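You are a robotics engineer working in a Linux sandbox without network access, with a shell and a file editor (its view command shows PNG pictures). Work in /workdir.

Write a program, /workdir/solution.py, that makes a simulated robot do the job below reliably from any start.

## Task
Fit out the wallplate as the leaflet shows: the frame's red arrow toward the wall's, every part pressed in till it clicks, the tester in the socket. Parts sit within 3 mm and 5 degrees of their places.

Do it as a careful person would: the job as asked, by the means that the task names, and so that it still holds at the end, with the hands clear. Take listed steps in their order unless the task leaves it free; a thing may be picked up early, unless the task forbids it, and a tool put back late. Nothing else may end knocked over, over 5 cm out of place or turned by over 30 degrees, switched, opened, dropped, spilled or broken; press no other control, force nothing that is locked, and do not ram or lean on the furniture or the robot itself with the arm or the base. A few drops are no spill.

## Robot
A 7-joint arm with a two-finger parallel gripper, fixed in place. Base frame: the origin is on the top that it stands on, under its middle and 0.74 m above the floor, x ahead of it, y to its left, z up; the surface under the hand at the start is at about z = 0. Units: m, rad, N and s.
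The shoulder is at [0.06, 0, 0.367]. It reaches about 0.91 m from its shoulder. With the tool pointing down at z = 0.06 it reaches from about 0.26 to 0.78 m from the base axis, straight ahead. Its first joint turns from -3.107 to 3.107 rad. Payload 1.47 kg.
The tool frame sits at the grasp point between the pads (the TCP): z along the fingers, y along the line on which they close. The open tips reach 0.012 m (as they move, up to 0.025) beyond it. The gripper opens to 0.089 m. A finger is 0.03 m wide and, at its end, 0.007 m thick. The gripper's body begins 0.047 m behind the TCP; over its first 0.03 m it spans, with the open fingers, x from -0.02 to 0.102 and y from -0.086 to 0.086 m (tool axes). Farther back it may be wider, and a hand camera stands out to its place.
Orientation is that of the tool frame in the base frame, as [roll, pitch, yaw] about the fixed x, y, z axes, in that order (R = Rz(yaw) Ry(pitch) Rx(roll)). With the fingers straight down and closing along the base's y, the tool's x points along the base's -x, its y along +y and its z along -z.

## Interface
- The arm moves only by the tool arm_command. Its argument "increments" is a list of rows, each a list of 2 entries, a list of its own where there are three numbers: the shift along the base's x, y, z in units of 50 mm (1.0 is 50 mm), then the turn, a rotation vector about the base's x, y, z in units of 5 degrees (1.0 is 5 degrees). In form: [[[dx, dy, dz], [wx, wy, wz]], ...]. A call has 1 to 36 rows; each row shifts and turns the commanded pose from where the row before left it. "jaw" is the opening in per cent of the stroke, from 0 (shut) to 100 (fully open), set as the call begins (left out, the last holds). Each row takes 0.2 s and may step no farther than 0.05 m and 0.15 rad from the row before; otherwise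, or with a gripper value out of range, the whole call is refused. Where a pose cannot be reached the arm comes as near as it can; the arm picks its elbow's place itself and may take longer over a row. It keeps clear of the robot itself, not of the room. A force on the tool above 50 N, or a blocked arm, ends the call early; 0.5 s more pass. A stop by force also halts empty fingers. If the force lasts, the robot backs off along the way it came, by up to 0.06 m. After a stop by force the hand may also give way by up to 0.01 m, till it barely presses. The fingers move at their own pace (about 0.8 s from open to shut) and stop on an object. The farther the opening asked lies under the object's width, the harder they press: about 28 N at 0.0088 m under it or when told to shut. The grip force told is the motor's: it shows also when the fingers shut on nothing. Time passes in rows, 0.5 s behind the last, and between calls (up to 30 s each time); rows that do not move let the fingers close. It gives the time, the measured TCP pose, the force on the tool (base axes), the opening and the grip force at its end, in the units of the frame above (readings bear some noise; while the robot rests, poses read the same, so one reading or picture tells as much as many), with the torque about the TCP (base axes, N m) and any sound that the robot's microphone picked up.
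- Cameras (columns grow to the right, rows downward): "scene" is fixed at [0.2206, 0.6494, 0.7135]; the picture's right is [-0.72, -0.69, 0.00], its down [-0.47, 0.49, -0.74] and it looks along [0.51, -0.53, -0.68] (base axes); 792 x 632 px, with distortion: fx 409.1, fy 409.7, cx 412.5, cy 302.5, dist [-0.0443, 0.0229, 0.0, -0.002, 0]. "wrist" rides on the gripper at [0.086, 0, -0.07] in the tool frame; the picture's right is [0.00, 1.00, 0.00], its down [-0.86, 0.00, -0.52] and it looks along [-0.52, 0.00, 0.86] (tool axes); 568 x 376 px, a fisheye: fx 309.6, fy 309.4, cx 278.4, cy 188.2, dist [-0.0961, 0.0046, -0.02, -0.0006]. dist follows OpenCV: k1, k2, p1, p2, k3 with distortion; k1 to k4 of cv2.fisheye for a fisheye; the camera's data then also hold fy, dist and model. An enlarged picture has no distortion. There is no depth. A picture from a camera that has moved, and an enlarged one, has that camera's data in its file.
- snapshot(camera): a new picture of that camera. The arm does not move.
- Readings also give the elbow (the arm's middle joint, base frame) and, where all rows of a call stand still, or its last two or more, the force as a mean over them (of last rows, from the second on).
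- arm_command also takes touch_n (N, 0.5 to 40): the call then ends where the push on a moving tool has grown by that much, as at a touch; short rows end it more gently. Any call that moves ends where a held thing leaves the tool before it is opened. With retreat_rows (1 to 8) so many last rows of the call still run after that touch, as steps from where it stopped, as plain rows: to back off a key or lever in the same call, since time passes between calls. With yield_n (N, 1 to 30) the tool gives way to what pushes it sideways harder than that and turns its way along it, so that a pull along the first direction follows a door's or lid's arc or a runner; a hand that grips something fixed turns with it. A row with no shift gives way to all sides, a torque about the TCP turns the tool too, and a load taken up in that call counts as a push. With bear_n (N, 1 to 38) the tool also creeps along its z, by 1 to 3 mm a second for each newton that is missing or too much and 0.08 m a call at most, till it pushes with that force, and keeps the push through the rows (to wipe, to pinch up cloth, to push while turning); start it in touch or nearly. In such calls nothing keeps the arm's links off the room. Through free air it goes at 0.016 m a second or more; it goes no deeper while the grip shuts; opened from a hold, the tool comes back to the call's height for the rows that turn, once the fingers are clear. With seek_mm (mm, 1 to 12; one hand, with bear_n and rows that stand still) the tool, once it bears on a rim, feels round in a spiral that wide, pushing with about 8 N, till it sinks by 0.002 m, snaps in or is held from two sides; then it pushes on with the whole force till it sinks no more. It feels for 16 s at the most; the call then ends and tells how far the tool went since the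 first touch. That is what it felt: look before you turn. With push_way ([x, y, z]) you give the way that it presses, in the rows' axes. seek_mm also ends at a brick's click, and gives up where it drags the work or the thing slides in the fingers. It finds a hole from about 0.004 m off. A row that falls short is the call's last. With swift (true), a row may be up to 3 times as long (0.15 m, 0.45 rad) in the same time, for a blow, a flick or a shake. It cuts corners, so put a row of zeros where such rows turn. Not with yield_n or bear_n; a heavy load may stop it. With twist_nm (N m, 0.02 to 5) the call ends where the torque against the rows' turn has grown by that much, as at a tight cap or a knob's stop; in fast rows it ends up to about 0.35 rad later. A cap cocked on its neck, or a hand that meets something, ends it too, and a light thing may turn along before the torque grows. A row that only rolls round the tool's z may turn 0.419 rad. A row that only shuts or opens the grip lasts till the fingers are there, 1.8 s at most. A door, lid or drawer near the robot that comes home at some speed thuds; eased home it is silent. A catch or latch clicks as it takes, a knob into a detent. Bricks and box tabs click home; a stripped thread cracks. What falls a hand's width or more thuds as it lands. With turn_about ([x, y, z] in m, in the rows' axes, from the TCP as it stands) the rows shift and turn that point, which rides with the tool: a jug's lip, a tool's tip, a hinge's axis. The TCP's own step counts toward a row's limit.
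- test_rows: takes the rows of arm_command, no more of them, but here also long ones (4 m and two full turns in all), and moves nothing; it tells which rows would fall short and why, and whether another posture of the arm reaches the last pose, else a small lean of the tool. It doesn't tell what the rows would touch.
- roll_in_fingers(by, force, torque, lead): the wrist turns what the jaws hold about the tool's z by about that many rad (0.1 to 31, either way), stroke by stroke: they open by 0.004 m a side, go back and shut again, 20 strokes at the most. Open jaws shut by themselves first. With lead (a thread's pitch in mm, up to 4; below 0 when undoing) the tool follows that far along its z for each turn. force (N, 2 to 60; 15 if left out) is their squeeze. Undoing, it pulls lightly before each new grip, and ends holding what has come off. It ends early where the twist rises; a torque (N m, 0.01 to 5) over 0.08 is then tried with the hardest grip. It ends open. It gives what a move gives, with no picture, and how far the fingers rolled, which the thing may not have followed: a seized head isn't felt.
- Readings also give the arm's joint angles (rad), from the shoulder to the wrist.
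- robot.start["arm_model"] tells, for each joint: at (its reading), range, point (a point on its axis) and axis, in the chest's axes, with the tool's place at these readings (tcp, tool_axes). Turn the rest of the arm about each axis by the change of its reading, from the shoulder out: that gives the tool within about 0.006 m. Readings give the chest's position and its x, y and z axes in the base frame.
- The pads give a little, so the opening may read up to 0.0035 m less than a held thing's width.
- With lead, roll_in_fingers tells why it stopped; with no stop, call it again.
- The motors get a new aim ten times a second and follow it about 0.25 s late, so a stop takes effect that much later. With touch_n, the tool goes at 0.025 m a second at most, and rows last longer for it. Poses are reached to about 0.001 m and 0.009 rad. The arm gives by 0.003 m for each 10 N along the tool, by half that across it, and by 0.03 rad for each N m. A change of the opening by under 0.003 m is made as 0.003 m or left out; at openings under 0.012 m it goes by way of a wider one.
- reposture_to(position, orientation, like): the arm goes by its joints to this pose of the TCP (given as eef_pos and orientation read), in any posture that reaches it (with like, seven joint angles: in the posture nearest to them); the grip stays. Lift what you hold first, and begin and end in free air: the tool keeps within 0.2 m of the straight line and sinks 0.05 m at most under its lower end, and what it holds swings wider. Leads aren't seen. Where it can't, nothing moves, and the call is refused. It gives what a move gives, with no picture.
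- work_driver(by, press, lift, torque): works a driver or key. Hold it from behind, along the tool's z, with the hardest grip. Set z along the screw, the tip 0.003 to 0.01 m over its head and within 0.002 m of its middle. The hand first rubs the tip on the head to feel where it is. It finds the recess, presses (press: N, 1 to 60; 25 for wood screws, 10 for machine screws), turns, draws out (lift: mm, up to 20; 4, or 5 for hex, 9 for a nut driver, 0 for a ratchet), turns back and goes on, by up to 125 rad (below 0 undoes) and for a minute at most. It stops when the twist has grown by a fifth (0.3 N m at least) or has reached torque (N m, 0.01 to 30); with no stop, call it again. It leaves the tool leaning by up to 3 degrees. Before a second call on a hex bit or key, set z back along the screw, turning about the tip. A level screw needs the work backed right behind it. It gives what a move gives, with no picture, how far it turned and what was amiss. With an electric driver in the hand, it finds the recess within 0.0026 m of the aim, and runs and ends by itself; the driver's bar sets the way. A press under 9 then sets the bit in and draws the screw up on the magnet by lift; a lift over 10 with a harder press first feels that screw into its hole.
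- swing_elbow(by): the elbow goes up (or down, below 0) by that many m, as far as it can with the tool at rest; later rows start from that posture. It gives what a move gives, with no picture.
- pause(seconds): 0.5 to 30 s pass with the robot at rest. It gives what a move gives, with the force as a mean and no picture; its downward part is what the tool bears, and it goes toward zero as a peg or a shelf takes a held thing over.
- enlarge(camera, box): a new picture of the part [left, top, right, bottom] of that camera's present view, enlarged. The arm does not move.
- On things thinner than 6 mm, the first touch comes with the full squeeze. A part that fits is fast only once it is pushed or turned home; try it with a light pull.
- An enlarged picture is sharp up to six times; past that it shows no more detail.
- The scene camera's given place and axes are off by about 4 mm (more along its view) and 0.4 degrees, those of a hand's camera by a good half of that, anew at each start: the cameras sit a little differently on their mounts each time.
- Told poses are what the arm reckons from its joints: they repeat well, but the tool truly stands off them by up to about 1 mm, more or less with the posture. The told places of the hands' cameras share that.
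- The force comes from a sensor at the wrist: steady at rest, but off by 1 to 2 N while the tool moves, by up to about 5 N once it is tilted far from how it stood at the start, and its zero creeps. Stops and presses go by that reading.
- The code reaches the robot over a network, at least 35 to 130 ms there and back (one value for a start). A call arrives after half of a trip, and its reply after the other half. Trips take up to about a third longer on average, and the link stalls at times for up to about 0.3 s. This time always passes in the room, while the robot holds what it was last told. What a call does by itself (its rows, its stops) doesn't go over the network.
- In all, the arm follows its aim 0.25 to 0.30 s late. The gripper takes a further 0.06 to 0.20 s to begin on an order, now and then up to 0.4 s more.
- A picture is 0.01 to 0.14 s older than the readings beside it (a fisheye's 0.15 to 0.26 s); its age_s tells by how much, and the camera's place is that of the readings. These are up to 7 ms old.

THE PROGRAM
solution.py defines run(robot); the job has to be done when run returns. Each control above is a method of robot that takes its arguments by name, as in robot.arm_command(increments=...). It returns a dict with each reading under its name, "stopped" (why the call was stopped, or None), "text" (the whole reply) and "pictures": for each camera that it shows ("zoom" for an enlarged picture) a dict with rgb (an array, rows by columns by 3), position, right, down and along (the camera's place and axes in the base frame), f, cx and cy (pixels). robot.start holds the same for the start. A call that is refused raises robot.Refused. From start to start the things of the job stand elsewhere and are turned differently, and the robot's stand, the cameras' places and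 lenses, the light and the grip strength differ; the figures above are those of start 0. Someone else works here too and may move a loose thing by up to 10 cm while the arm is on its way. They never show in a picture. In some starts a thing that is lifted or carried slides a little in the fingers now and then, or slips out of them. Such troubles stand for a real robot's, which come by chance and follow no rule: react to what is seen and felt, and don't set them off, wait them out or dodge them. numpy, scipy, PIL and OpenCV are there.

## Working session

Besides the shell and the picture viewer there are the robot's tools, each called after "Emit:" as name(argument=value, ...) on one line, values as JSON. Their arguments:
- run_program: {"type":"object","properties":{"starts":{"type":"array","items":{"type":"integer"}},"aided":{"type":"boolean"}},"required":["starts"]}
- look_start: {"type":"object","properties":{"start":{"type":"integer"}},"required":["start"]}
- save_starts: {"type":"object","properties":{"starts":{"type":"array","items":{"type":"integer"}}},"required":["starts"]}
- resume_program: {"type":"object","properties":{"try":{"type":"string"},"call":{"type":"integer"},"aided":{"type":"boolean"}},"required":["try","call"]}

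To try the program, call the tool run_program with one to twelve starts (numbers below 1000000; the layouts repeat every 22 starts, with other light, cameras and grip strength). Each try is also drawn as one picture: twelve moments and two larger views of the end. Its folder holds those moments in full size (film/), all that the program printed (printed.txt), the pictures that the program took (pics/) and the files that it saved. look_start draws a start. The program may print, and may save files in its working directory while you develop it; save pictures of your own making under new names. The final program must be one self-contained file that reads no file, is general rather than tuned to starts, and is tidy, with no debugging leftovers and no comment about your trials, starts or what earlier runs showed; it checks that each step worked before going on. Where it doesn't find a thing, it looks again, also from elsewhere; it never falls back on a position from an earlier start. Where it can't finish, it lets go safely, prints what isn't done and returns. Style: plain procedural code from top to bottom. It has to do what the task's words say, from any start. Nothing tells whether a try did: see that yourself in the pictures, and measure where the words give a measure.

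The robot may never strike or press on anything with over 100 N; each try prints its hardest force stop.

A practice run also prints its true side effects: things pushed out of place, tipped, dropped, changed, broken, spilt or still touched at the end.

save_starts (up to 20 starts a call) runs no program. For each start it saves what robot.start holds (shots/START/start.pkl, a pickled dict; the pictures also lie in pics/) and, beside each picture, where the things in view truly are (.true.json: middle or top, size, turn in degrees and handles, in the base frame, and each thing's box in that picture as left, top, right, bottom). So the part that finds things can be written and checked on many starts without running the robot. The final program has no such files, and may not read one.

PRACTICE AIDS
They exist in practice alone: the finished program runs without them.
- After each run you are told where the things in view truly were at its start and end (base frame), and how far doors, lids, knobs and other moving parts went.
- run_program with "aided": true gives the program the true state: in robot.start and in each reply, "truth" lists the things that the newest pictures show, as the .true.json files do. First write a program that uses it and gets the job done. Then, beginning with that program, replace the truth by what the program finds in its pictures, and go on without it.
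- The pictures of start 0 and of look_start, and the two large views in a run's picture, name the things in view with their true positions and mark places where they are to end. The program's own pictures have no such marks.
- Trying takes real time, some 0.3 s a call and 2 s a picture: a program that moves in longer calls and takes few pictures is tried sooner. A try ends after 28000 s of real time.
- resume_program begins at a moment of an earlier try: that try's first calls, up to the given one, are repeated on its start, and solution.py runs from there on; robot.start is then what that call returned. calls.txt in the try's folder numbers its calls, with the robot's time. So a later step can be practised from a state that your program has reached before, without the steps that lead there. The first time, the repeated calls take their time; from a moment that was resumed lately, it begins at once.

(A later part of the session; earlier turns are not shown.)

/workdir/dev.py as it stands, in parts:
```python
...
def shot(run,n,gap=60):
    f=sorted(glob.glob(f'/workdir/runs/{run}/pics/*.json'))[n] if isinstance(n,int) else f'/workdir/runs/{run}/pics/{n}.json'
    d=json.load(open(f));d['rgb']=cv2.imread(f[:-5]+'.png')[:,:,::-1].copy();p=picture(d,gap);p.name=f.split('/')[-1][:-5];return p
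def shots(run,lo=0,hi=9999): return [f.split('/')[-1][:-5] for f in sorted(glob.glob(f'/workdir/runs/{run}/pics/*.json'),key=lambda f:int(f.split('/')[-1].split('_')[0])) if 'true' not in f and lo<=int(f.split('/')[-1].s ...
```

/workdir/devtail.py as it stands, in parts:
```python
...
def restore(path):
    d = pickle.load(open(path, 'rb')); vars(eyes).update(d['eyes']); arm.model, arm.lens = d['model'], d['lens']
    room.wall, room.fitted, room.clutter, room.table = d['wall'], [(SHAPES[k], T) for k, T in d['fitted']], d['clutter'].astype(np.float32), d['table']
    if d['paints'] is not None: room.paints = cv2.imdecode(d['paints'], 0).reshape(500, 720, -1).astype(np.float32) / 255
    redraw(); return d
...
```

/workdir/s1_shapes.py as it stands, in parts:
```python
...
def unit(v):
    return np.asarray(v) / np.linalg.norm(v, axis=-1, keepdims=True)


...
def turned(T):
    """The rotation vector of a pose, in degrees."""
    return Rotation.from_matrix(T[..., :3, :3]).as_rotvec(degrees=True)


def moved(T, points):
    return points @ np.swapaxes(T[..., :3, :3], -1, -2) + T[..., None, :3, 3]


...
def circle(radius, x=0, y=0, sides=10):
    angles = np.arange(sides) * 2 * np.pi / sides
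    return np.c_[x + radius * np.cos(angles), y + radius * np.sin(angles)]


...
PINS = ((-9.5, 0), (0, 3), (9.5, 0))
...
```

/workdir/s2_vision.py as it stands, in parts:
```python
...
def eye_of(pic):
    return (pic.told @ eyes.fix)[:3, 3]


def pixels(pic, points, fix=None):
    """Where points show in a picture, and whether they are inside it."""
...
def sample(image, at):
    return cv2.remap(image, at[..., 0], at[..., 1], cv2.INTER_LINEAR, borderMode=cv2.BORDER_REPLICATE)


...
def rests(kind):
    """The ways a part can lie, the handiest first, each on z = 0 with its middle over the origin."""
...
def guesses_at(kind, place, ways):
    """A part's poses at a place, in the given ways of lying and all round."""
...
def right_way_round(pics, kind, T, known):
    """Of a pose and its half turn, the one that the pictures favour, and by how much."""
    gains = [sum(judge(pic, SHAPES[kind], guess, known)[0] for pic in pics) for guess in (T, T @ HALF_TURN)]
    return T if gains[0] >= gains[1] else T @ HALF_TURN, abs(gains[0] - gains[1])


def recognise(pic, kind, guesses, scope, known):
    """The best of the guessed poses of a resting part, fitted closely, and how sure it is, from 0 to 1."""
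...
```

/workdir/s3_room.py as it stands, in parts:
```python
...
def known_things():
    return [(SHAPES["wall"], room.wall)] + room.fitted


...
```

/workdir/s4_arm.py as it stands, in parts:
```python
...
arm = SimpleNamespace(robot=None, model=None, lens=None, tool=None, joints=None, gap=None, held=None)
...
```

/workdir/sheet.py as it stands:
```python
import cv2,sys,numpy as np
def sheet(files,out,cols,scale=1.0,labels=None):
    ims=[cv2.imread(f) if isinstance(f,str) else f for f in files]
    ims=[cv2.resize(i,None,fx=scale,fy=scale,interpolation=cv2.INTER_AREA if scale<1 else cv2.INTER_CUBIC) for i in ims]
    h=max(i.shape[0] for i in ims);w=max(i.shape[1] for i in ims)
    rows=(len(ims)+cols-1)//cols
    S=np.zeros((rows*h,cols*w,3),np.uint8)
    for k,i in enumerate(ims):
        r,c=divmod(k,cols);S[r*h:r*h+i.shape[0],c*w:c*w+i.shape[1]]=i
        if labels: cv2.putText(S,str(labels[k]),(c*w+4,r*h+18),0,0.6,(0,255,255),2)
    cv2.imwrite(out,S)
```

```bash
cd /workdir && cat s5_plan.py s6_job.py
```

```text
# ---------------------------------------------------------------- choosing grasps and moves

LEANS = (0, 15, -15, 30, -30, 45, -45, 55, -55)
BACK_OFF, LIFT = 70, 60
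X, Y, Z = np.eye(3)


def pinch(point, axis, width, depth, cost=0.0, play=16, fitting=0, leans=LEANS, rough=False):
    """A place to grip a part. The tips go a depth past the point, with some play between the open jaws.

    Fitting is the most that the tool may lean from the part's axis when this grip puts it in its seat.
    A rough grip may turn the part as it closes, and serves only to get it out of an awkward place.
    """
    return SimpleNamespace(point=np.array(point, float), axis=np.array(axis), width=width, depth=depth, cost=cost,
                           play=play, fitting=fitting, leans=leans, rough=rough)


def rough_pinches(kind, T):
    """Grips across a small part at pose T, from all round."""
    body, found = SHAPES[kind], []
    for angle in range(0, 180, 15) if body.radius < 50 else []:
        axis = turn(z=heading(T[:3, 0]) + angle)[:3, 0] @ T[:3, :3]
        spans = (body.corners - body.middle) @ axis
        point = body.middle + axis * (spans.max() + spans.min()) / 2
        for aside in (0, 9, -9) if kind == "tester" and angle == 0 else (0,):
            found += [pinch(point + aside * Z, axis, np.ptp(spans), depth, cost=2 + (depth < 0), rough=True)
                      for depth in (5, -1)]
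    return found


def module_pinches(kind):
    front = SHAPES[kind].corners[:, 2].max()
    return [pinch((0, 0, 6), X, 42, 3, fitting=2, leans=(0,)), pinch((0, 0, 0.75), X, 46.9, 5),
            pinch((0, 0, (front - 22) / 2), Z, front + 22, 6, cost=1), pinch((0, 0, 4), Y, 23.6, 5, cost=1)]


PINCHES = {
    "frame": [pinch((x, 0, -4), Y, 27.6, 5, play=9, fitting=31, leans=LEANS[:7]) for x in both(25)]
    + [pinch((x, y, -2.5), Y, 21, 6, cost=2, play=9, leans=LEANS[:7]) for x in both(25) for y in both(45.5)]
    + [pinch((0, y, -2.5), X, 8.2, 2, cost=1.5, leans=LEANS[5:]) for y in (-24.4, 0, 24.4)],
    "cover": [pinch((0, 0, -1), X, 6.2, 2.5, fitting=2, leans=(0,)), pinch((0, 0, -3), X, 6.2, 4, cost=0.5)]
    + [pinch((x, y, -3), Y, 24.9, 4, cost=2) for x in both(25) for y in both(49.5)],
    "tester": [pinch((0, 0, 32), X, 38, 8, fitting=47), pinch((0, 0, 32), Y, 22, 8, cost=0.3, fitting=47)],
    "knob": [pinch((0, 0, 9), turn(z=angle)[:3, 0], 20, 5, fitting=16) for angle in range(0, 180, 30)],
    **{kind: module_pinches(kind) for kind in MODULES},
}


def raised(T, height):
    return shift(z=height) @ T


def backed(T, distance):
    return T @ shift(z=-distance)


def lean_of(tool):
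    return np.degrees(np.arccos(np.clip(-tool[2, 2], -1, 1)))


def grasps(kind, T, pinches):
    """The grasps by these pinches of a part at pose T, with the fingers kept off what it lies on."""
    floor = moved(T, SHAPES[kind].corners)[:, 2].min()
    found = []
    for place in pinches:
        axis = T[:3, :3] @ place.axis
        if abs(axis[2]) > 0.2 or (place.leans == (0,) and T[2, 2] < 0.99):
            continue
        down = unit(axis * axis[2] - UP)
        side = np.cross(axis, down)
        for lean, cant, sign in itertools.product(np.radians(place.leans), (0, 9, -9)[:1 + 2 * place.rough], both(1)):
            along, across = np.cos(lean) * down + np.sin(lean) * side, np.cos(lean) * side - np.sin(lean) * down
            tips = moved(T, place.point[None])[0] + place.depth * along + 10 * np.sin(lean) * across
            tips[2] = max(tips[2], floor + 2.5 + 14.5 * abs(np.sin(lean)) + 0.6 * abs(cant))
            tool = backed(facing(along, sign * axis, tips) @ turn(x=cant), tip_reach(place.width))
            found.append(SimpleNamespace(pinch=place, tool=tool, grip=inverse(T) @ tool,
                                         cost=place.cost + abs(cant) / 15))
    return found


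def room_for(tool, place):
    """The opening with which the hand can come to a pose and leave it, and a cost for a tight fit; or None."""
    tools = np.array([backed(tool, distance) for distance in (0, 15, 40, BACK_OFF)])
    for play, margin, cost in ((16, 10, 0), (16, 5, 0.3), (10, 2.5, 1), (7, 0, 3)):
        gap = place.width + min(play, place.play)
        if hand_clear(tools, gap, margin).all():
            return gap, cost + (lean_of(tool) / 50) ** 2
    return None


def within_reach(moves):
    """Of moves along a run of tool poses, the cheapest that the arm can make, each with its first posture."""
    moves = sorted(moves, key=lambda move: move.cost)
    for first in range(0, len(moves), 80):
        batch = moves[first:first + 80]
        for move, joints, strain in zip(batch, *postures(np.array([move.run for move in batch]))):
            move.joints, move.cost = joints, move.cost + strain
        if possible := [move for move in batch if np.isfinite(move.cost)]:
            return sorted(possible, key=lambda move: move.cost)
    return []


def reachable_grasps(kind, T, pinches):
    """The grasps for which there is room and a posture, each with its opening, cheapest first."""
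    roomy = []
    for grasp in grasps(kind, T, pinches):
        if space := room_for(grasp.tool, grasp.pinch):
            grasp.gap, grasp.cost = space[0], grasp.cost + space[1]
            grasp.run = backed(grasp.tool, BACK_OFF), grasp.tool, raised(grasp.tool, LIFT)
            roomy.append(grasp)
    return within_reach(roomy)


def fitting_move(options, seat):
    """The best way to put a part into its seat with one of these grasps, or None."""
    moves = []
    for grasp, angle in itertools.product(options, seat.turns):
        goal = room.wall @ seat.pose @ turn(z=angle)
        tool = goal @ grasp.grip
        run = raised(tool, seat.entry + 25), tool, backed(tool, BACK_OFF)
        if lean_of(tool) < grasp.pinch.fitting and hand_clear(np.array(run[::2]), grasp.gap, 5).all():
            moves.append(SimpleNamespace(grasp=grasp, goal=goal, run=run, fits=True,
                                         cost=grasp.cost + (lean_of(tool) / 35) ** 2))
    return next(iter(within_reach(moves)), None)


def free_spots(kind, near):
    """A few roomy places on the top, within easy reach."""
    free = room.table & (room.heights == 0)
    space = cv2.distanceTransform(np.uint8(free), cv2.DIST_L2, 5) * CELL - SHAPES[kind].radius
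    costs = (np.maximum(0, 70 - space) / 20 + np.maximum(0, abs(RADIUS - 490) - 80) / 40
             + np.linalg.norm(GRID[..., :2] - near[:2], axis=-1) / 400 + np.where(space < 10, np.inf, 0))
    spots = []
    while len(spots) < 4 and np.isfinite(costs.min()):
        spots.append((GRID.reshape(-1, 3)[costs.argmin()].astype(float), costs.min()))
        costs[np.linalg.norm(GRID - spots[-1][0], axis=-1) < 70] = np.inf
    return spots


def resting_moves(kind, options, rest, near):
    """The ways to set a part down at a free spot, lying in a given way, with one of these grasps."""
    moves = []
    for grasp, lying in itertools.product(options, (rest, rest @ HALF_TURN)[:1 + (abs(rest[2, 2]) < 0.99)]):
        tool = lying @ grasp.grip
        tips = moved(tool, hand_shape(round(grasp.pinch.width)).corners)[:, 2].min()
        if lean_of(tool) < 60 and abs(tool[2, 1]) < 0.2 and tips > 1:
            moves.append((grasp, lying))
    roomy = []
    for (spot, cost), (grasp, lying), angle in itertools.product(free_spots(kind, near), moves[:6], range(0, 360, 30)):
        goal = shift(*spot) @ turn(z=angle) @ lying
        tool = goal @ grasp.grip
        if space := room_for(tool, grasp.pinch):
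            roomy.append(SimpleNamespace(grasp=grasp, goal=goal, gap=space[0], fits=False,
                                         run=(raised(tool, LIFT), tool, backed(tool, BACK_OFF)),
                                         cost=grasp.cost + cost + space[1]))
    return within_reach(roomy)


def way_of_lying(kind, T):
    return np.argmax([abs(rest[2, :2]) @ abs(T[2, :2]) + rest[2, 2] * T[2, 2] for rest in rests(kind)])


def forward_move(kind, T, options, seat):
    """A move into the seat, or else to a handier way of lying; None if these grasps allow neither."""
    if move := fitting_move(options, seat):
        return move
    for rest in rests(kind)[:way_of_lying(kind, T)]:
        if moves := resting_moves(kind, options, rest, T[:3, 3]):
            return moves[0]
    return None


def next_move(kind, T, seat, aside=False):
    """A roomy move forward, or else one that sets the part aside at a place from which there is such a move."""
    options = reachable_grasps(kind, T, PINCHES[kind])
    forward = None if aside else forward_move(kind, T, options, seat)
    if forward and forward.cost < 4.5:
        return forward
    if not options or options[0].cost > 3.5:
        options = sorted(options + reachable_grasps(kind, T, rough_pinches(kind, T)), key=lambda grasp: grasp.cost)
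    tried = []
    for move in resting_moves(kind, options, rests(kind)[way_of_lying(kind, T)], T[:3, 3]):
        if forward and move.cost > forward.cost - 1.5:
            break
        if len(tried) < 24 and not any(np.allclose(move.goal, goal) for goal in tried):
            tried.append(move.goal)
            later = forward_move(kind, move.goal, reachable_grasps(kind, move.goal, PINCHES[kind]), seat)
            if later and later.cost < 4.5:
                return move
    return forward


# ---------------------------------------------------------------- finding things

SURE = 0.45


def go_to_best(tools, costs):
    """Travels to the cheapest of these tool poses that can be reached, and tells whether there was one."""
    clear = hand_clear(tools, arm.gap, 15)
    if not clear.any():
        return False
    tools = tools[clear]
    joints, strains = postures(tools[:, None])
    costs = np.array(costs)[clear] + strains
    for best in np.argsort(costs)[:3]:
        if np.isfinite(costs[best]) and find_way(joints[best]):
            travel(tools[best], joints[best])
            return True
    return False


def overlook(azimuth, radius, height):
    """A wide picture from high up: straight down, or back toward the robot when close to it. None if out of reach."""
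    eye = moved(shift(x=60) @ turn(z=azimuth), np.array([(radius, 0, height)]))[0]
    if room.wall is not None:
        eye -= room.wall[:3, 1] * max(0, (eye - room.wall[:3, 3]) @ room.wall[:3, 1] - 170)
    tools = [shift(*eye) @ turn(z=azimuth + aside) @ turn(y=-31 * (radius > 400)) @ turn(x=180) @ shift(*-CAMERA[:3, 3])
             for aside in (0, 20, -20)]
    if not go_to_best(np.array(tools), (0, 1, 1)):
        return None
    return snapshot()


def look_at(centre, half, earlier=(), slant=15):
    """An enlarged picture of the space round a point, from about that slant and unlike the earlier pictures."""
    outward = shift(*centre) @ turn(z=heading(centre - 60 * X))
    tools = np.array([outward @ turn(x=aside, y=-lean) @ turn(z=roll) @ turn(x=180) @ shift(-25, 0, -90 - 0.6 * half)
                      for lean in (-20, 0, 20, 40, 55) for aside in (-25, 0, 25) for roll in range(0, 360, 45)])
    cameras = tools @ CAMERA
    costs = ((np.degrees(np.arccos(unit(cameras[:, :3, 3] - centre)[:, 2])) - slant) / 15) ** 2
    for pic in earlier:
        costs += 5 * np.exp(-(np.linalg.norm(turned(inverse(pic.told) @ cameras), axis=1) / 60) ** 2)
    if not go_to_best(tools, costs):
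        raise RuntimeError("there is no place to look from")
    return close_up(centre, half)


def wall_in(pic):
    """The wall's rough pose in a wide picture, by its yellow box, and how well it fits."""
    prepare(pic)
    fits, seen = shown(pic, pic.fits, GRID + 35 * UP)
    yellow = cv2.GaussianBlur(fits[..., PAINT["yellow"]] * seen, (0, 0), 30 / CELL)
    places = sorted(GRID[(yellow >= grown(yellow, 80)) & (yellow > 0.2)], key=lambda place: -under(yellow, place))
    found = [match(pic, SHAPES["wall"], guesses_at("wall", place, rests("wall")), 40, 5, [])[0] for place in places[:4]]
    gain, T = max(found, key=lambda item: item[0], default=(0, None))
    return T, gain / (200 * 170)


def find_wall():
    """Finds the wall, and fits its pose and the camera's mount to close views from all round."""
    ahead = heading(arm.tool[:3, 3] - 60 * X)
    for aside in (0, 40, -40, 80, -80):
        pic = overlook(ahead + aside, 480, 500)
        if pic is None:
            continue
        balance_white(pic)
        T, fit = wall_in(pic)
        if fit > 0.15:
            break
    else:
        raise RuntimeError("the wall is nowhere to be seen")
    pics = [close_up(T[:3, 3], 160)]
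    T = recognise(pics[0], "wall", [T], 15, [])[0]
    room.wall = right_way_round(pics, "wall", T, [])[0]
    assume_clutter()
    for _ in range(4):
        pics.append(look_at(T[:3, 3], 130, pics[1:], slant=22))
    T, outline = refine(pics, SHAPES["wall"], T, [], (5, 5, 0.03, 0.05, 0.05, 5), scopes=(5, 3, 2, 1.2, 0.8),
                        calibrate=True)
    room.wall, margin = right_way_round(pics, "wall", T, [])
    print("wall", room.wall[:3, 3].round(1), turned(room.wall).round(2), round(fit, 2), round(outline, 2), round(margin), eyes.fix[:3, 3].round(1), turned(eyes.fix).round(2))  # DEV
    if outline < 0.2:
        raise RuntimeError("the wall could not be measured")


def survey():
    """Maps the top round the wall."""
    ahead = heading(room.wall[:3, 3] - 60 * X)
    open_to(STROKE)
    pics = [overlook(ahead + aside, radius, 420) for aside, radius in
            ((-45, 370), (0, 370), (45, 370), (40, 480), (22, 620), (0, 550), (-25, 550), (-40, 480))]
    map_room([pic for pic in pics if pic is not None])


def forget(kind, T, pic):
    """Clears a part off the map, with whatever the picture shows to be bare top round it."""
    near = np.linalg.norm(GRID[..., :2] - middle_of(SHAPES[kind], T)[:2], axis=-1) < SHAPES[kind].radius + 35
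    prepare(pic)
    hidden = np.zeros_like(near)
    hidden[near] = cast(SHAPES[kind], T, eye_of(pic), unit(GRID[near] - eye_of(pic)))[1] >= 0
    gone = grown(hidden | (footprint(SHAPES[kind], T) > 0), 5) > 0
    gone[near] |= bare_at([pic], GRID[near])
    room.clutter[gone] = 0
    room.paints[gone] = np.eye(len(PAINTS))[PAINT["top"]]
    redraw()


def identify(pic, kind, guesses, scope):
    """A part's pose among the guesses, or None if the picture shows something else there."""
    T, quality = recognise(pic, kind, guesses, scope, known_things())
    rivals = MODULES if kind in MODULES else [kind]
    best = max(rivals, key=lambda rival: judge(pic, SHAPES[rival], T, known_things())[0])
    print("  identify", kind, best, round(quality, 2), T[:3, 3].round(1), turned(T).round(0))  # DEV
    return T if quality > SURE and best == kind else None


def examine(kind, place, ways, scope=20):
    """Looks for a part at a place, and gives its pose, or None. A keyed part is viewed till its way round is plain."""
    half = SHAPES[kind].radius + scope + 10
    pics = [look_at(place + 12 * UP, half)]
    T = identify(pics[0], kind, guesses_at(kind, place, ways), scope)
    if T is None:
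        return None
    forget(kind, T, pics[0])
    if kind in ("frame", "tester") or (kind == "red" and T[2, 2] > 0.99):
        T, margin = right_way_round(pics, kind, T, known_things())
        print("  margin", round(margin))  # DEV
        while margin < 25 and len(pics) < 4:
            pics.append(look_at(T[:3, 3], half, pics, slant=45 if kind == "tester" else 10))
            T = refine(pics, SHAPES[kind], T, known_things(), (2, 2, 0.5, 0.5, 0.5, 2))[0]
            T, margin = right_way_round(pics, kind, T, known_things())
            print("  margin", round(margin))  # DEV
    return T


def find(kind):
    """Goes through the likely places on the map till it finds a part."""
    for place in likely_places(kind, rests(kind), 5):
        if (T := examine(kind, place, rests(kind))) is not None:
            return T
    raise RuntimeError(f"the {kind} part was not found")


# ---------------------------------------------------------------- handling

def pick(kind, T, grasp):
    """Takes a part and lifts it. Gives its new pose instead if a last look shows it well off the planned one."""
    open_to(grasp.gap)
    travel(backed(grasp.tool, BACK_OFF), grasp.joints)
    pic = close_up(middle_of(SHAPES[kind], T), SHAPES[kind].radius + 20)
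    seen = identify(pic, kind, [T], 10)
    if seen is None:
        raise RuntimeError(f"the {kind} part is no longer where it was")
    if kind == "knob" and T[2, 2] > 0.99:
        seen = pose(T[:3, :3], seen[:3, 3])
    tool = seen @ grasp.grip
    slide(backed(tool, 40))
    slide(tool, step=5, touch_n=4)
    if distance_from(tool) > 3:
        raise RuntimeError(f"the fingers met something on their way to the {kind} part")
    stand_still(6, jaw=0)
    if not (15 if grasp.pinch.rough else max(grasp.pinch.width - 4, 1.5)) < arm.gap < grasp.pinch.width + 2:
        raise RuntimeError(f"the fingers did not close on the {kind} part as they should")
    held = inverse(arm.tool) @ seen
    held[1, 3] = inverse(grasp.grip)[1, 3]
    arm.held = SimpleNamespace(kind=kind, width=arm.gap, pose=held)
    print('  picked', round(arm.gap, 1), 'of', round(grasp.pinch.width, 1), (arm.tool - tool)[:3, 3].round(1))  # DEV
    slide(raised(arm.tool, LIFT))


def check_hold():
    """Measures how the part sits between the fingers."""
    body = SHAPES[arm.held.kind]
    T = arm.tool @ arm.held.pose
    pic = close_up(middle_of(body, T), body.radius + 15)
    seen, outline = refine([pic], body, T, known_things(), (3, 0.5, 1.5, 0.5, 5, 1), arm.tool[:3, :3], (4, 2.5, 1.5, 1, 0.6))
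    d = inverse(arm.tool) @ seen @ inverse(arm.held.pose)  # DEV
    print("  hold", round(outline, 2), (inverse(arm.tool) @ seen - arm.held.pose)[:3, 3].round(1), turned(d).round(1))  # DEV
    arm.held.pose = inverse(arm.tool) @ seen


def release(gap):
    """Opens the fingers and draws them back."""
    arm.held = None
    open_to(gap)
    slide(backed(arm.tool, BACK_OFF))


def set_down(move):
    """Stands the held part at the move's goal."""
    travel(move.run[0], move.joints)
    if not move.grasp.pinch.rough:
        check_hold()
    tool = move.goal @ inverse(arm.held.pose)
    slide(raised(tool, 12))
    slide(raised(tool, -6), step=2, touch_n=2)
    print("  set", (arm.tool - tool)[:3, 3].round(1))  # DEV
    release(move.gap)


def insert(move, seat):
    """Feels the held part into its seat and pushes it till it clicks."""
    kind = arm.held.kind
    travel(move.run[0], move.joints)
    for _ in range(3):
        check_hold()
        tool = move.goal @ inverse(arm.held.pose)
        off = lambda: (inverse(room.wall)[:3, :3] @ (arm.tool - tool)[:3, 3]).round(1)  # DEV
        slide(raised(tool, seat.entry + 5))
        r = slide(raised(tool, 4.5 if kind == "cover" else -1), step=2, touch_n=3)
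        print("  touch", off(), r["stopped"], r.get("heard"))  # DEV
        if kind == "cover":
            release(arm.held.width + 8)
            return press(kind, seat)
        for _ in range(2):
            if arm.tool[2, 3] - tool[2, 3] > 3.5:
                r = stand_still(5, bear_n=5, seek_mm=3, push_way=[0, 0, -1])
                print("  seek", off(), r["stopped"], r.get("heard"))  # DEV
        if arm.tool[2, 3] - tool[2, 3] < 3.5:
            for force in (12, 20, 30):
                r = stand_still(10, bear_n=force, push_way=[0, 0, -1])
                print("  push", force, off(), r["stopped"], r.get("heard"), r["contact_force"])  # DEV
                if r.get("heard"):
                    break
            stand_still(8, bear_n=2, push_way=[0, 0, -1])
            print("  eased", off())  # DEV
            release(arm.held.width + 3.5)
            return
        slide(raised(tool, seat.entry + 25))
    raise RuntimeError(f"the {kind} part would not go into its seat")


def press(kind, seat):
    pass


# ---------------------------------------------------------------- the job

def seat_for(kind, x, y, z, entry, turns=(0, 180)):
    """Where a part ends on the wall, how far above that it may first touch, and the turns that it may have."""
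    return SimpleNamespace(kind=kind, pose=shift(x, y, z), entry=entry, turns=turns)


STEPS = [
    seat_for("frame", 0, 0, 2.5, 10, (0,)),
    seat_for("black", -25, -24.4, 2.5, 23), seat_for("yellow", -25, 0, 2.5, 31), seat_for("white", -25, 24.4, 2.5, 31),
    seat_for("red", 25, -24.4, 2.5, 31, (0,)), seat_for("white", 25, 0, 2.5, 31), seat_for("blue", 25, 24.4, 2.5, 31),
    seat_for("cover", 0, 0, 11, 12),
    seat_for("tester", 25, -24.4, 3, 28, (0,)),
    seat_for("knob", 25, 24.4, 12, 10, range(0, 360, 45)),
]


def bring(seat, T, aside=False):
    """Moves a part from pose T toward its seat, with as many regrips as it takes."""
    for _ in range(5):
        move = next_move(seat.kind, T, seat, aside)
        if move is None:
            raise RuntimeError(f"there is no way to take the {seat.kind} part")
        print("  move", move.fits, round(move.cost, 1), "lean", round(lean_of(move.grasp.tool)), round(lean_of(move.run[1])), "gap", move.grasp.gap, move.goal[:3, 3].round())  # DEV
        pick(seat.kind, T, move.grasp)
        if move.fits:
            insert(move, seat)
            room.fitted.append((SHAPES[seat.kind], move.goal))
            return redraw()
        set_down(move)
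        if aside:
            return None
        T = examine(seat.kind, move.goal[:3, 3] * (1, 1, 0), rests(seat.kind))
        if T is None:
            raise RuntimeError(f"the {seat.kind} part is not where it was set down")
    raise RuntimeError(f"the {seat.kind} part could not be turned to fit")


def run(robot):
    arm.robot = robot
    read_model(robot.start)
    note(robot.start)
    assume_clutter()
    slide(raised(arm.tool, max(0, 340 - arm.tool[2, 3])))
    find_wall()
    survey()
    for seat in STEPS:
        checkpoint(seat)  # DEV
        bring(seat, find(seat.kind))
```

```bash
cd /workdir && cat dev.py lg.sh && ls runs | tail -8 && ls runs/017_start0 | head -30 && nproc
```

```text
import os;os.environ['OPENBLAS_NUM_THREADS']='1'
import pickle,time,sys,glob,json
exec(''.join(open(f).read() for f in sorted(glob.glob('/workdir/s[0-9]_*.py'))))
from sheet import sheet
KIND={'grey support frame':'frame','white cover plate':'cover','white dimmer knob':'knob','orange socket tester':'tester','white switch module':'white','blue dimmer module':'blue','yellow bell push module':'yellow','black aerial module':'black','red socket module':'red'}
SETS=(0,3,5,8,10,11,12,13,15,18,20,21)
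def load(s):
    D=pickle.load(open(f'/workdir/runs/013_start{s}/pics.pkl','rb'));D['W'][:3,3]*=1000
    P=[]
    for p in D['pics']:
        q=picture(p,p['width']*1000);q.tag=p['tag'];q.thing=p.get('thing');q.truth=p.get('truth');P.append(q)
    return D,P
def draw(pic,body,T,known=(),im=None):
    im=np.ascontiguousarray(pic.rgb[:,:,::-1]).copy() if im is None else im
    idx,w=edges_seen(pic,body,T,known)
    for a,b in zip(pixels(pic,moved(T,body.marks[idx]))[0],w): cv2.circle(im,tuple(np.round(a*16).astype(int)),24,(0,255,0) if b==1 else (255,0,255),-1,cv2.LINE_AA,4)
    return im
COL=np.array([(0,110,0),(30,30,30),(150,120,120),(255,255,255),(0,0,255),(0,128,255),(0,255,255),(255,0,0),(60,110,150)],np.uint8)
def labels(pic): return COL[paint_fits(blurred(pic,1)).argmax(-1)]
exec(open('/workdir/devtail.py').read().split('real_run')[0])
def shot(run,n,gap=60):
    f=sorted(glob.glob(f'/workdir/runs/{run}/pics/*.json'))[n] if isinstance(n,int) else f'/workdir/runs/{run}/pics/{n}.json'
    d=json.load(open(f));d['rgb']=cv2.imread(f[:-5]+'.png')[:,:,::-1].copy();p=picture(d,gap);p.name=f.split('/')[-1][:-5];return p
def shots(run,lo=0,hi=9999): return [f.split('/')[-1][:-5] for f in sorted(glob.glob(f'/workdir/runs/{run}/pics/*.json'),key=lambda f:int(f.split('/')[-1].split('_')[0])) if 'true' not in f and lo<=int(f.split('/')[-1].split('_')[0])<=hi]
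#!/bin/bash
grep -v "STOP.*it sank" $1/${2:-printed.txt} | sed 's/stopped in row [0-9]*: //; s/the force on the tool changed.*got/T/; s/it sank and.*measured one/S/; s/None//g; s/  */ /g' | cut -c1-120
013_start8
014_start10
015_start0
016_start0
017_start0
017_start13
017_start20
017_start5
calls.txt
film
film.png
pics
printed.txt
solution.py
state0.pkl
state1.pkl
state2.pkl
state3.pkl
state4.pkl
state5.pkl
state6.pkl
state7.pkl
state8.pkl
state9.pkl
2
```

View /workdir/start0/pics/000_scene.png

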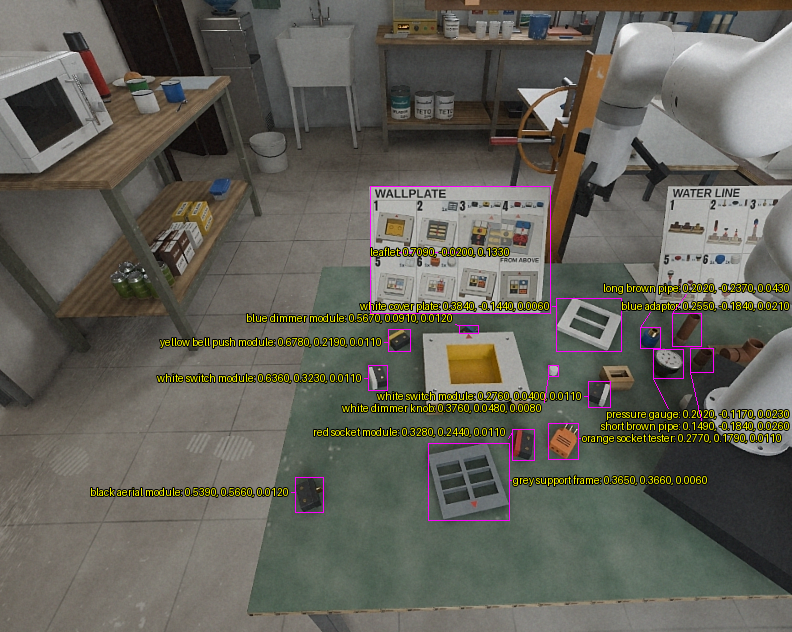

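```bash
cd /workdir && ./lg.sh runs/017_start0 | cut -c1-200 | head -150
```

```text
wall [494.7 184.8 52.5] [ -0.05 0.08 -134.83] 0.32 0.58 1064 [ 0.1 -1. -0.4] [-0.22 -0.09 -0.4 ]
STEP 0 frame call 58 t 69 cpu 7
 identify frame frame 0.91 [364.5 366.5 12.5] [ 0. -0. 55.]
 margin 126
 move True 0.7 lean 0 0 gap 36.6 [495. 185. 55.]
 identify frame frame 0.75 [364.9 366.5 12.5] [ 0. -0. 55.]
 picked 27.2 of 27.6 [-0.3 -0.1 -0.6]
 hold 0.9 [-0.7 0.2 3.2] [ 0.1 3.2 -0.2]
 touch [0.1 0.3 0.8] T 
 push 12 [-0.1 0.3 0.4] [-4.6, -3.5, 11.9]
 push 20 [ 0.5 0.2 -0.7] snap [-9.1, -5.8, 20.3]
 eased [ 0.5 0.2 -0.7]
STEP 1 black call 85 t 115 cpu 10
 identify black black 0.78 [537.9 564.6 11.8] [ 84. -17. -18.]
 move False 2.9 lean 55 31 gap 62.9 [425. 438. 22.]
 identify black black 0.92 [538.5 565.3 11.8] [ 84. -17. -18.]
 picked 46.8 of 46.9 [-0.3 0.7 0.2]
 hold 0.98 [-1.1 0.2 0.4] [-0. 0.4 0.2]
 set [-0.3 -0.3 -0.5]
 identify black black 0.77 [425.9 436.9 22. ] [ 0. 0. 61.]
 move True 0.6 lean 0 0 gap 58 [495. 220. 55.]
 identify black black 0.82 [425.9 436.6 22. ] [ 0. 0. 60.]
 picked 42.0 of 42 [-0.2 0.5 -0.1]
 hold 0.96 [-1.5 0.5 1.7] [ 0.2 1.3 -0.2]
 touch [ 0.8 -0.4 -0.4] T 
 push 12 [ 0.1 -0.6 -1.1] [-5.0, -1.3, 12.8]
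 push 20 [ 0.4 -1. -2. ] snap [-9.8, -4.1, 20.8]
 eased [ 0.5 -1.1 -1.9]
STEP 2 yellow call 133 t 195 cpu 19
 identify yellow yellow 0.82 [683.7 218.3 11.8] [69. 60. 65.]
 move False 1.0 lean 0 0 gap 62.9 [466. 405. 12.]
 identify yellow yellow 0.82 [683.5 218.3 11.8] [69. 61. 66.]
 picked 46.8 of 46.9 [ 0.5 -0.2 0.3]
 hold 0.93 [-1.3 0.1 1.8] [ 0.1 -1.3 -0.1]
 set [-0.5 -0.4 -1.5]
 identify yellow yellow 0.86 [466.8 405.4 11.8] [66. 66. 71.]
 move False 2.5 lean 30 56 gap 62.9 [460. 405. 22.]
 identify yellow yellow 0.74 [467.8 405.1 11.8] [66. 65. 71.]
 picked 46.8 of 46.9 [-0.2 -0.3 -0.6]
 REFUSED 169 reposture_to it found no way there; nothing moved
 hold 0.97 [-1.3 0.2 1.8] [ 0.1 -1.3 -0.3]
 set [-0.1 -0.1 -0.8]
 identify yellow yellow 0.87 [459.5 406.2 22. ] [ 0. -0. 90.]
 move True 0.5 lean 0 0 gap 58 [512. 203. 55.]
 identify yellow yellow 0.9 [459.5 405.9 22. ] [ 0. -0. 90.]
 picked 42.0 of 42 [-0.5 -0.3 0.6]
 hold 0.98 [-0.5 0.1 0.8] [0.1 0.4 0. ]
 touch [-0.1 0.5 4. ] T 
 seek [ 1.4 -0.7 3.4] S 
 push 12 [ 1.3 -0.4 1.7] [-5.2, -2.8, 11.0]
 push 20 [ 1. -0.3 1.6] [-8.9, -4.7, 20.6]
 push 30 [ 1. -0.2 1.4] [-13.0, -6.5, 29.4]
 eased [ 1. -0.5 1.6]
STEP 3 white call 203 t 314 cpu 32
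 identify white white 0.91 [639.6 329.6 11.8] [ 27. 107. 115.]
 move False 0.8 lean 0 0 gap 62.9 [460. 411. 12.]
 identify white white 0.94 [639.2 330.1 11.8] [ 27. 107. 115.]
 picked 46.8 of 46.9 [-0.1 0.9 1.1]
 hold 0.9 [-1.8 -0. 1.9] [ 0.2 -0.7 -0.1]
 set [-0.3 -0.3 -2. ]
 identify white white 0.96 [459.7 412.5 11.8] [ 0. 122. 132.]
 move False 2.6 lean 30 56 gap 62.9 [455. 410. 22.]
 identify white white 0.89 [459.3 413.1 11.8] [ 1. -122. -132.]
 picked 46.8 of 46.9 [-0.5 0. 0.5]
 hold 0.98 [-1.4 0.1 2.5] [0. 0.7 0.1]
 set [ 0.1 0.2 -0.9]
 identify white white 0.84 [453.9 411.5 22. ] [ 0. 0. 90.]
 move True 0.5 lean 0 0 gap 58 [530. 185. 55.]
 identify white white 0.92 [453.9 410.9 22. ] [ 0. 0. 90.]
 picked 42.0 of 42 [ 0.4 -0.4 1. ]
 hold 0.98 [-1.3 0.1 2. ] [ 0. 0.6 -0.2]
 touch [-0. -0.1 3.2] T 
 push 12 [-0. -0.1 1.3] [-4.4, -2.0, 11.2]
 push 20 [-0.2 0.1 1.1] [-7.5, -2.9, 19.6]
 push 30 [ 0.1 0.1 -0.1] [-12.4, -4.8, 29.9]
 eased [ 0.7 -0.4 1.3]
STEP 4 red call 270 t 421 cpu 47
 identify red red 0.96 [334.3 247.6 11.9] [52. 84. 91.]
 move False 1.5 lean 0 0 gap 62.9 [398. 351. 12.]
 identify red red 0.97 [334.3 247.6 11.9] [52. 84. 91.]
 picked 46.8 of 46.9 [-0.4 0.5 0.2]
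 hold 0.94 [-0.1 0. 0.7] [ 0.1 3.6 -0.2]
 set [-0.3 0.6 -0.5]
 identify red red 0.95 [397.8 351.9 11.9] [50. 86. 93.]
 move False 2.4 lean 30 55 gap 62.9 [398. 352. 22.]
 identify red red 0.95 [398.3 352.2 11.9] [50. 87. 94.]
 picked 46.8 of 46.9 [-0.3 -0.4 0.2]
 hold 0.98 [-1.1 -0.1 1.6] [0.1 2.5 0.1]
 set [-0.3 0.6 0.6]
 identify red red 0.89 [396.7 353. 22. ] [ 0. 0. 90.]
 margin 16
 margin 26
 move True 1.1 lean 0 0 gap 58 [460. 184. 55.]
 identify red red 0.94 [396.3 352.6 21.4] [ 0. 0. 90.]
 picked 42.0 of 42 [-0.8 -0.4 0.1]
 hold 1.0 [ 0.9 0.2 -0.3] [-0.2 -0.3 0.2]
 touch [-0.2 -0. 1.3] T 
 push 12 [-0.4 0. 0.9] [-4.2, -2.0, 12.0]
 push 20 [-0.2 -0.3 -0. ] snap [-8.0, -3.8, 17.9]
 eased [-0.2 -0.3 0.1]
STEP 5 white call 345 t 538 cpu 62
 identify white white 0.23 [-202.5 -521.5 22. ] [ 0. -0. 153.]
 identify white white 0.96 [269.5 39.3 11.8] [ 71. -58. -62.]
 move False 3.6 lean 16 16 gap 47.4 [336. 298. 12.]
 identify white white 0.84 [269.9 39.5 11.8] [ 71. -58. -62.]
 picked 30.4 of 31.4 [-0.9 0.6 -0.1]
 hold 0.96 [-0.6 -0.4 1.2] [-0. -0. -0.5]
 set [-0.3 0.1 -1. ]
 identify white white 0.92 [335.7 298.2 11.8] [ 66. -66. -71.]
 move False 2.8 lean 55 31 gap 62.9 [340. 300. 22.]
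 identify white white 0.98 [336.4 297. 11.8] [ 66. -66. -71.]
 picked 46.8 of 46.9 [ 0.2 -0.2 0.3]
 hold 0.99 [-0.8 0.2 1.1] [ 0. 0.2 -0.2]
 set [-0.4 0. -1.1]
 identify white white 0.89 [340.3 301.2 22. ] [ 0. 0. 150.]
 move True 0.6 lean 0 0 gap 58 [477. 167. 55.]
 identify white white 0.87 [340. 301.2 22. ] [ 0. 0. 150.]
 picked 42.0 of 42 [-0.5 0.9 0.5]
 hold 0.93 [-0.4 0.1 0.8] [0. 0.2 0.1]
 touch [-0.1 -0.4 3.7] T 
 seek [ 1.7 -0.3 3.5] S 
 seek [ 2.4 -0.7 2.9] S 
 push 12 [ 2.4 -0.5 2.4] [-5.0, -2.6, 12.5]
 push 20 [ 2.4 -0.4 2.1] [-8.1, -3.8, 19.4]
 push 30 [ 2.5 -0.3 1.8] [-12.4, -5.7, 29.2]
 eased [ 2.8 -0.8 2.9]
STEP 6 blue call 432 t 699 cpu 78
 identify blue blue 0.82 [567.1 90.2 11.8] [85. -6. -6.]
 move False 3.8 lean 0 0 gap 67.61159943934851 [401. 355. 12.]
 identify blue blue 0.82 [566.3 91. 11.8] [85. -6. -7.]
 picked 50.0 of 51.6 [-0.1 0.3 -0.4]
 set [0.1 0.6 0.2]
 identify blue blue 0.89 [400.2 354.9 11.8] [ 66. -66. -71.]
 move False 2.4 lean 45 41 gap 62.9 [400. 355. 22.]
 identify blue blue 0.95 [400.7 353.6 11.8] [ 66. -66. -71.]
 picked 46.8 of 46.9 [-0.2 -0.3 0.3]
 hold 0.99 [0. 0.1 1.5] [-0.2 -0.1 0. ]
 set [-0.7 -0.5 -1.2]
 identify blue blue 0.94 [398.7 355.9 22. ] [-0. -0. 30.]
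 move True 0.6 lean 0 0 gap 58 [494. 150. 55.]
 identify blue blue 0.94 [398.6 356. 22. ] [-0. 0. 30.]
 picked 42.0 of 42 [ 0.2 -0.2 -0.1]
 hold 0.99 [-1.8 0.3 2. ] [-0.1 0.9 -0.3]
 touch [-0.2 -0.3 18.4] T 
 seek [ 0.3 -0.6 3.6] S 
 seek [3.4 0.1 2.2] S 
 push 12 [3.2 0.4 1.5] [-5.1, -2.1, 12.0]
 push 20 [3. 0.5 1. ] [-8.3, -3.0, 19.2]
 push 30 [3. 0.7 0.6] [-12.4, -5.2, 28.6]
 eased [3.3 0.1 2.6]
```

```bash
cd /workdir && grep -n "STEP\|margin" runs/017_start13/printed.txt | head -40; grep -n "snap, snap" runs/017*/printed.txt; cat sheet.py; cat > t12.py <<'E'
from dev import *
import sys
ims=[]
for run,lo,hi in (('017_start13',375,410),('017_start0',300,335)):
    arm.robot=None
    restore(f'/workdir/runs/{run}/state4.pkl')
    for n in shots(run,lo,hi):
        pic=shot(run,n)
        if 'zoom' not in n: continue
        eye=eye_of(pic); ray=pic.told[:3,2]; P=eye+ray*(25-eye[2])/ray[2]; P[2]=0
        T,q=recognise(pic,'red',guesses_at('red',P,rests('red')[:1]),15,known_things())
        if q<0.6: continue
        T,m=right_way_round([pic],'red',T,known_things())
        print(run,n,round(q,2),round(m,1),turned(T).round(),round(np.degrees(np.arccos(-ray[2]))))
        g=np.stack(np.meshgrid(np.arange(-24,24,.1),np.arange(14,-14,-.1),[0.5]),-1)[:,:,0]
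        at=pixels(pic,moved(T,g))[0]
        im=sample(pic.rgb,at)[:,:,::-1].copy()
        for x,y in PINS: cv2.circle(im,(int((x+24)*10),int((14-y)*10)),24,(0,255,0),1)
        ims.append(im)
while len(ims)%3: ims.append(ims[0]*0)
cv2.imwrite('tmp/red.png',np.vstack([np.hstack(ims[i:i+3]) for i in range(0,len(ims),3)]))
E
python3 t12.py
```

```text
2:STEP 0 frame call 58 t 72 cpu 7
4:  margin 120
14:STEP 1 black call 86 t 123 cpu 10
32:STEP 2 yellow call 132 t 201 cpu 19
58:STEP 3 white call 213 t 339 cpu 33
88:STEP 4 red call 301 t 510 cpu 50
97:  margin 4
98:  margin 3
99:  margin 15
100:  margin 15
109:STEP 5 white call 376 t 636 cpu 64
135:STEP 6 blue call 445 t 770 cpu 78
155:STEP 7 cover call 496 t 874 cpu 89
164:STEP 8 tester call 526 t 922 cpu 92
169:  margin 0
170:  margin 20
171:  margin 63
178:  margin 3
179:  margin 87
runs/017_start0/printed.txt:191:    HEARD 591 arm_command snap, snap
runs/017_start0/printed.txt:192:  push 20 [-0.5  1.5 -0.5] None snap, snap [-8.3, -4.3, 21.3]
import cv2,sys,numpy as np
def sheet(files,out,cols,scale=1.0,labels=None):
    ims=[cv2.imread(f) if isinstance(f,str) else f for f in files]
    ims=[cv2.resize(i,None,fx=scale,fy=scale,interpolation=cv2.INTER_AREA if scale<1 else cv2.INTER_CUBIC) for i in ims]
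    h=max(i.shape[0] for i in ims);w=max(i.shape[1] for i in ims)
    rows=(len(ims)+cols-1)//cols
    S=np.zeros((rows*h,cols*w,3),np.uint8)
    for k,i in enumerate(ims):
        r,c=divmod(k,cols);S[r*h:r*h+i.shape[0],c*w:c*w+i.shape[1]]=i
        if labels: cv2.putText(S,str(labels[k]),(c*w+4,r*h+18),0,0.6,(0,255,255),2)
    cv2.imwrite(out,S)
017_start13 406_zoom 0.88 15.6 [   0.   -0. -120.] 31
```

```bash
cd /workdir && sed -n 88,108p runs/017_start13/printed.txt | cut -c1-120; ls runs/017_start13/pics | tr '\n' ' ' | sed 's/[0-9]*_zoom.json//g; s/[0-9]*_[a-z]*.true.json//g' | cut -c1-1500; cat runs/017_start13/pics/383_zoom.json | head -40 | tr -d ' \n'; sed -n 185,200p runs/017_start0/printed.txt | cut -c1-140
```

```text
STEP 4 red call 301 t 510 cpu 50
  identify red black 0.1 [  16.4 -238.8   23.2] [ 2. 82. -3.]
  identify red red 0.91 [599.6 283.4  11.9] [  25. -108. -117.]
  move False 3.0 lean 45 40 gap 62.9 [428. 435.  22.]
  identify red red 0.96 [599.8 283.4  11.9] [  25. -108. -117.]
  picked 46.9 of 46.9 [-0.4 -0.9 -0.7]
  hold 0.98 [-0.6  0.2  0.2] [-0.  -1.5  0. ]
  set [0.2 0.2 0.5]
  identify red red 0.84 [428.5 434.5  22. ] [-0.  0. 60.]
  margin 4
  margin 3
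  margin 15
  margin 15
  move True 0.7 lean 0 0 gap 58 [460. 113.  55.]
  identify red red 0.94 [428.2 435.3  22.7] [  -0.    0. -120.]
  picked 42.0 of 42 [ 0.2 -0.2  0.1]
  hold 1.0 [-0.7  0.4  1.6] [-0.1 -0.5 -0.3]
  touch [-0.9 -0.2  0.5] stopped in row 19: the force on the tool changed by as much as was asked; the commanded pose no
  push 12 [-1.2  0.6  0.2] None None [-2.0, -1.3, 11.6]
  push 20 [-0.7  0.2 -1.1] None snap [-6.0, -1.8, 19.9]
  eased [-0.7  0.1 -1.1]
000_scene.json 000_scene.png 000_wrist.json 000_wrist.png 008_wrist.json 008_wrist.png  010_zoom.png  014_zoom.png  021_zoom.png  026_zoom.png  036_zoom.png 043_wrist.json 043_wrist.png 047_wrist.json 047_wrist.png 050_wrist.json 050_wrist.png 055_wrist.json 055_wrist.png 059_wrist.json 059_wrist.png 062_wrist.json 062_wrist.png 066_wrist.json 066_wrist.png 069_wrist.json 069_wrist.png  074_zoom.png  082_zoom.png  094_zoom.png  109_zoom.png  115_zoom.png  125_zoom.png  134_zoom.png  140_zoom.png  149_zoom.png  166_zoom.png  174_zoom.png  181_zoom.png  192_zoom.png  200_zoom.png  205_zoom.png  216_zoom.png  224_zoom.png  229_zoom.png  238_zoom.png  254_zoom.png  259_zoom.png  265_zoom.png  271_zoom.png  282_zoom.png  289_zoom.png  293_zoom.png  304_zoom.png  312_zoom.png  316_zoom.png  326_zoom.png  335_zoom.png  351_zoom.png  359_zoom.png  366_zoom.png  376_zoom.png  383_zoom.png  389_zoom.png  397_zoom.png  401_zoom.png  406_zoom.png  415_zoom.png  428_zoom.png  433_zoom.png  440_zoom.png  446_zoom.png  457_zoom.png  464_zoom.png  469_zoom.png  478_zoom.png  485_zoom.png  498_zoom.png  503_zoom.png  514_zoom.png  524_zoom.png  528_zoom.png  537_zoom.png  552_zoom.png  561_zoom.png  575_zoom.png  587_zoom.png  595_zoom.png  601_zoom.png  606_zoom.png  610_zoom.png  615_zoom.png  624_zoom.png  631_zoom.png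  635_zoom.png  641_zoom.png  653_zoom.png  661_zoom.png  668_zoom.png 
{"position":[0.467,0.4811,0.2085],"right":[0.7633,-0.6461,0.001],"down":[-0.5526,-0.6522,0.5189],"along":[-0.3346,-0.3967,-0.8547],"f":821.8,"cx":276.5,"cy":539.4,"age_s":0.195}  move True 0.6 lean 15 15 gap 36 [494. 150.  64.]
  identify knob knob 0.82 [376.9  48.5   0.1] [-0.  0. 11.]
  picked 20.0 of 20 [-0.2  0.6  0.1]
  hold 0.7 [-0.3  0.   0.9] [0.  0.7 0. ]
  touch [-0.4  0.9  2.6] stopped in row 8: the force on the tool changed by as much as was asked; the commanded pose now lies on the row's l
  push 12 [-1.2  1.5  2. ] None None [-2.9, -1.9, 11.3]
    HEARD 591 arm_command snap, snap
  push 20 [-0.5  1.5 -0.5] None snap, snap [-8.3, -4.3, 21.3]
  eased [-0.3  1.3 -0.5]
END call 594 t 1008 cpu 108
```

```bash
cd /workdir && cat > t12.py <<'E'
from dev import *
import sys
ims=[]
for run,lo,hi,P in (('017_start13',375,410,(428.5,434.5,0)),('017_start0',320,400,(396.7,353,0))):
    restore(f'/workdir/runs/{run}/state4.pkl')
    for n in shots(run,lo,hi):
        pic=shot(run,n)
        if 'zoom' not in n: continue
        if not pixels(pic,np.array([P],float))[1][0]: continue
        T,q=recognise(pic,'red',guesses_at('red',P,rests('red')[:1]),15,known_things())
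        if q<0.6: continue
        T,m=right_way_round([pic],'red',T,known_things())
        print(run,n,round(q,2),round(m,1),turned(T).round(),round(np.degrees(np.arccos(unit(eye_of(pic)-T[:3,3])[2]))))
        g=np.stack(np.meshgrid(np.arange(-24,24,.1),np.arange(14,-14,-.1),[0.5]),-1)[:,:,0]
        at=pixels(pic,moved(T,g))[0]
        im=sample(pic.rgb,at)[:,:,::-1].copy()
        for x,y in PINS: cv2.circle(im,(int((x+24)*10),int((14-y)*10)),24,(0,255,0),1)
        ims.append(im)
while len(ims)%3: ims.append(ims[0]*0)
cv2.imwrite('tmp/red.png',np.vstack([np.hstack(ims[i:i+3]) for i in range(0,len(ims),3)]))
E
python3 t12.py
```

```text
017_start13 383_zoom 0.84 4.3 [  -0.   -0. -120.] 17
017_start13 389_zoom 0.8 0.9 [ 0.  0. 60.] 15
017_start13 397_zoom 0.76 10.0 [  -0.    0. -120.] 8
017_start13 401_zoom 0.76 2.0 [   0.   -0. -120.] 13
017_start13 406_zoom 0.88 15.6 [   0.   -0. -120.] 26
017_start0 360_zoom 0.89 16.3 [ 0.  0. 90.] 19
017_start0 365_zoom 0.88 8.6 [ 0.  0. 90.] 14
017_start0 370_zoom 0.93 16.4 [ 0.  0. 90.] 27
```

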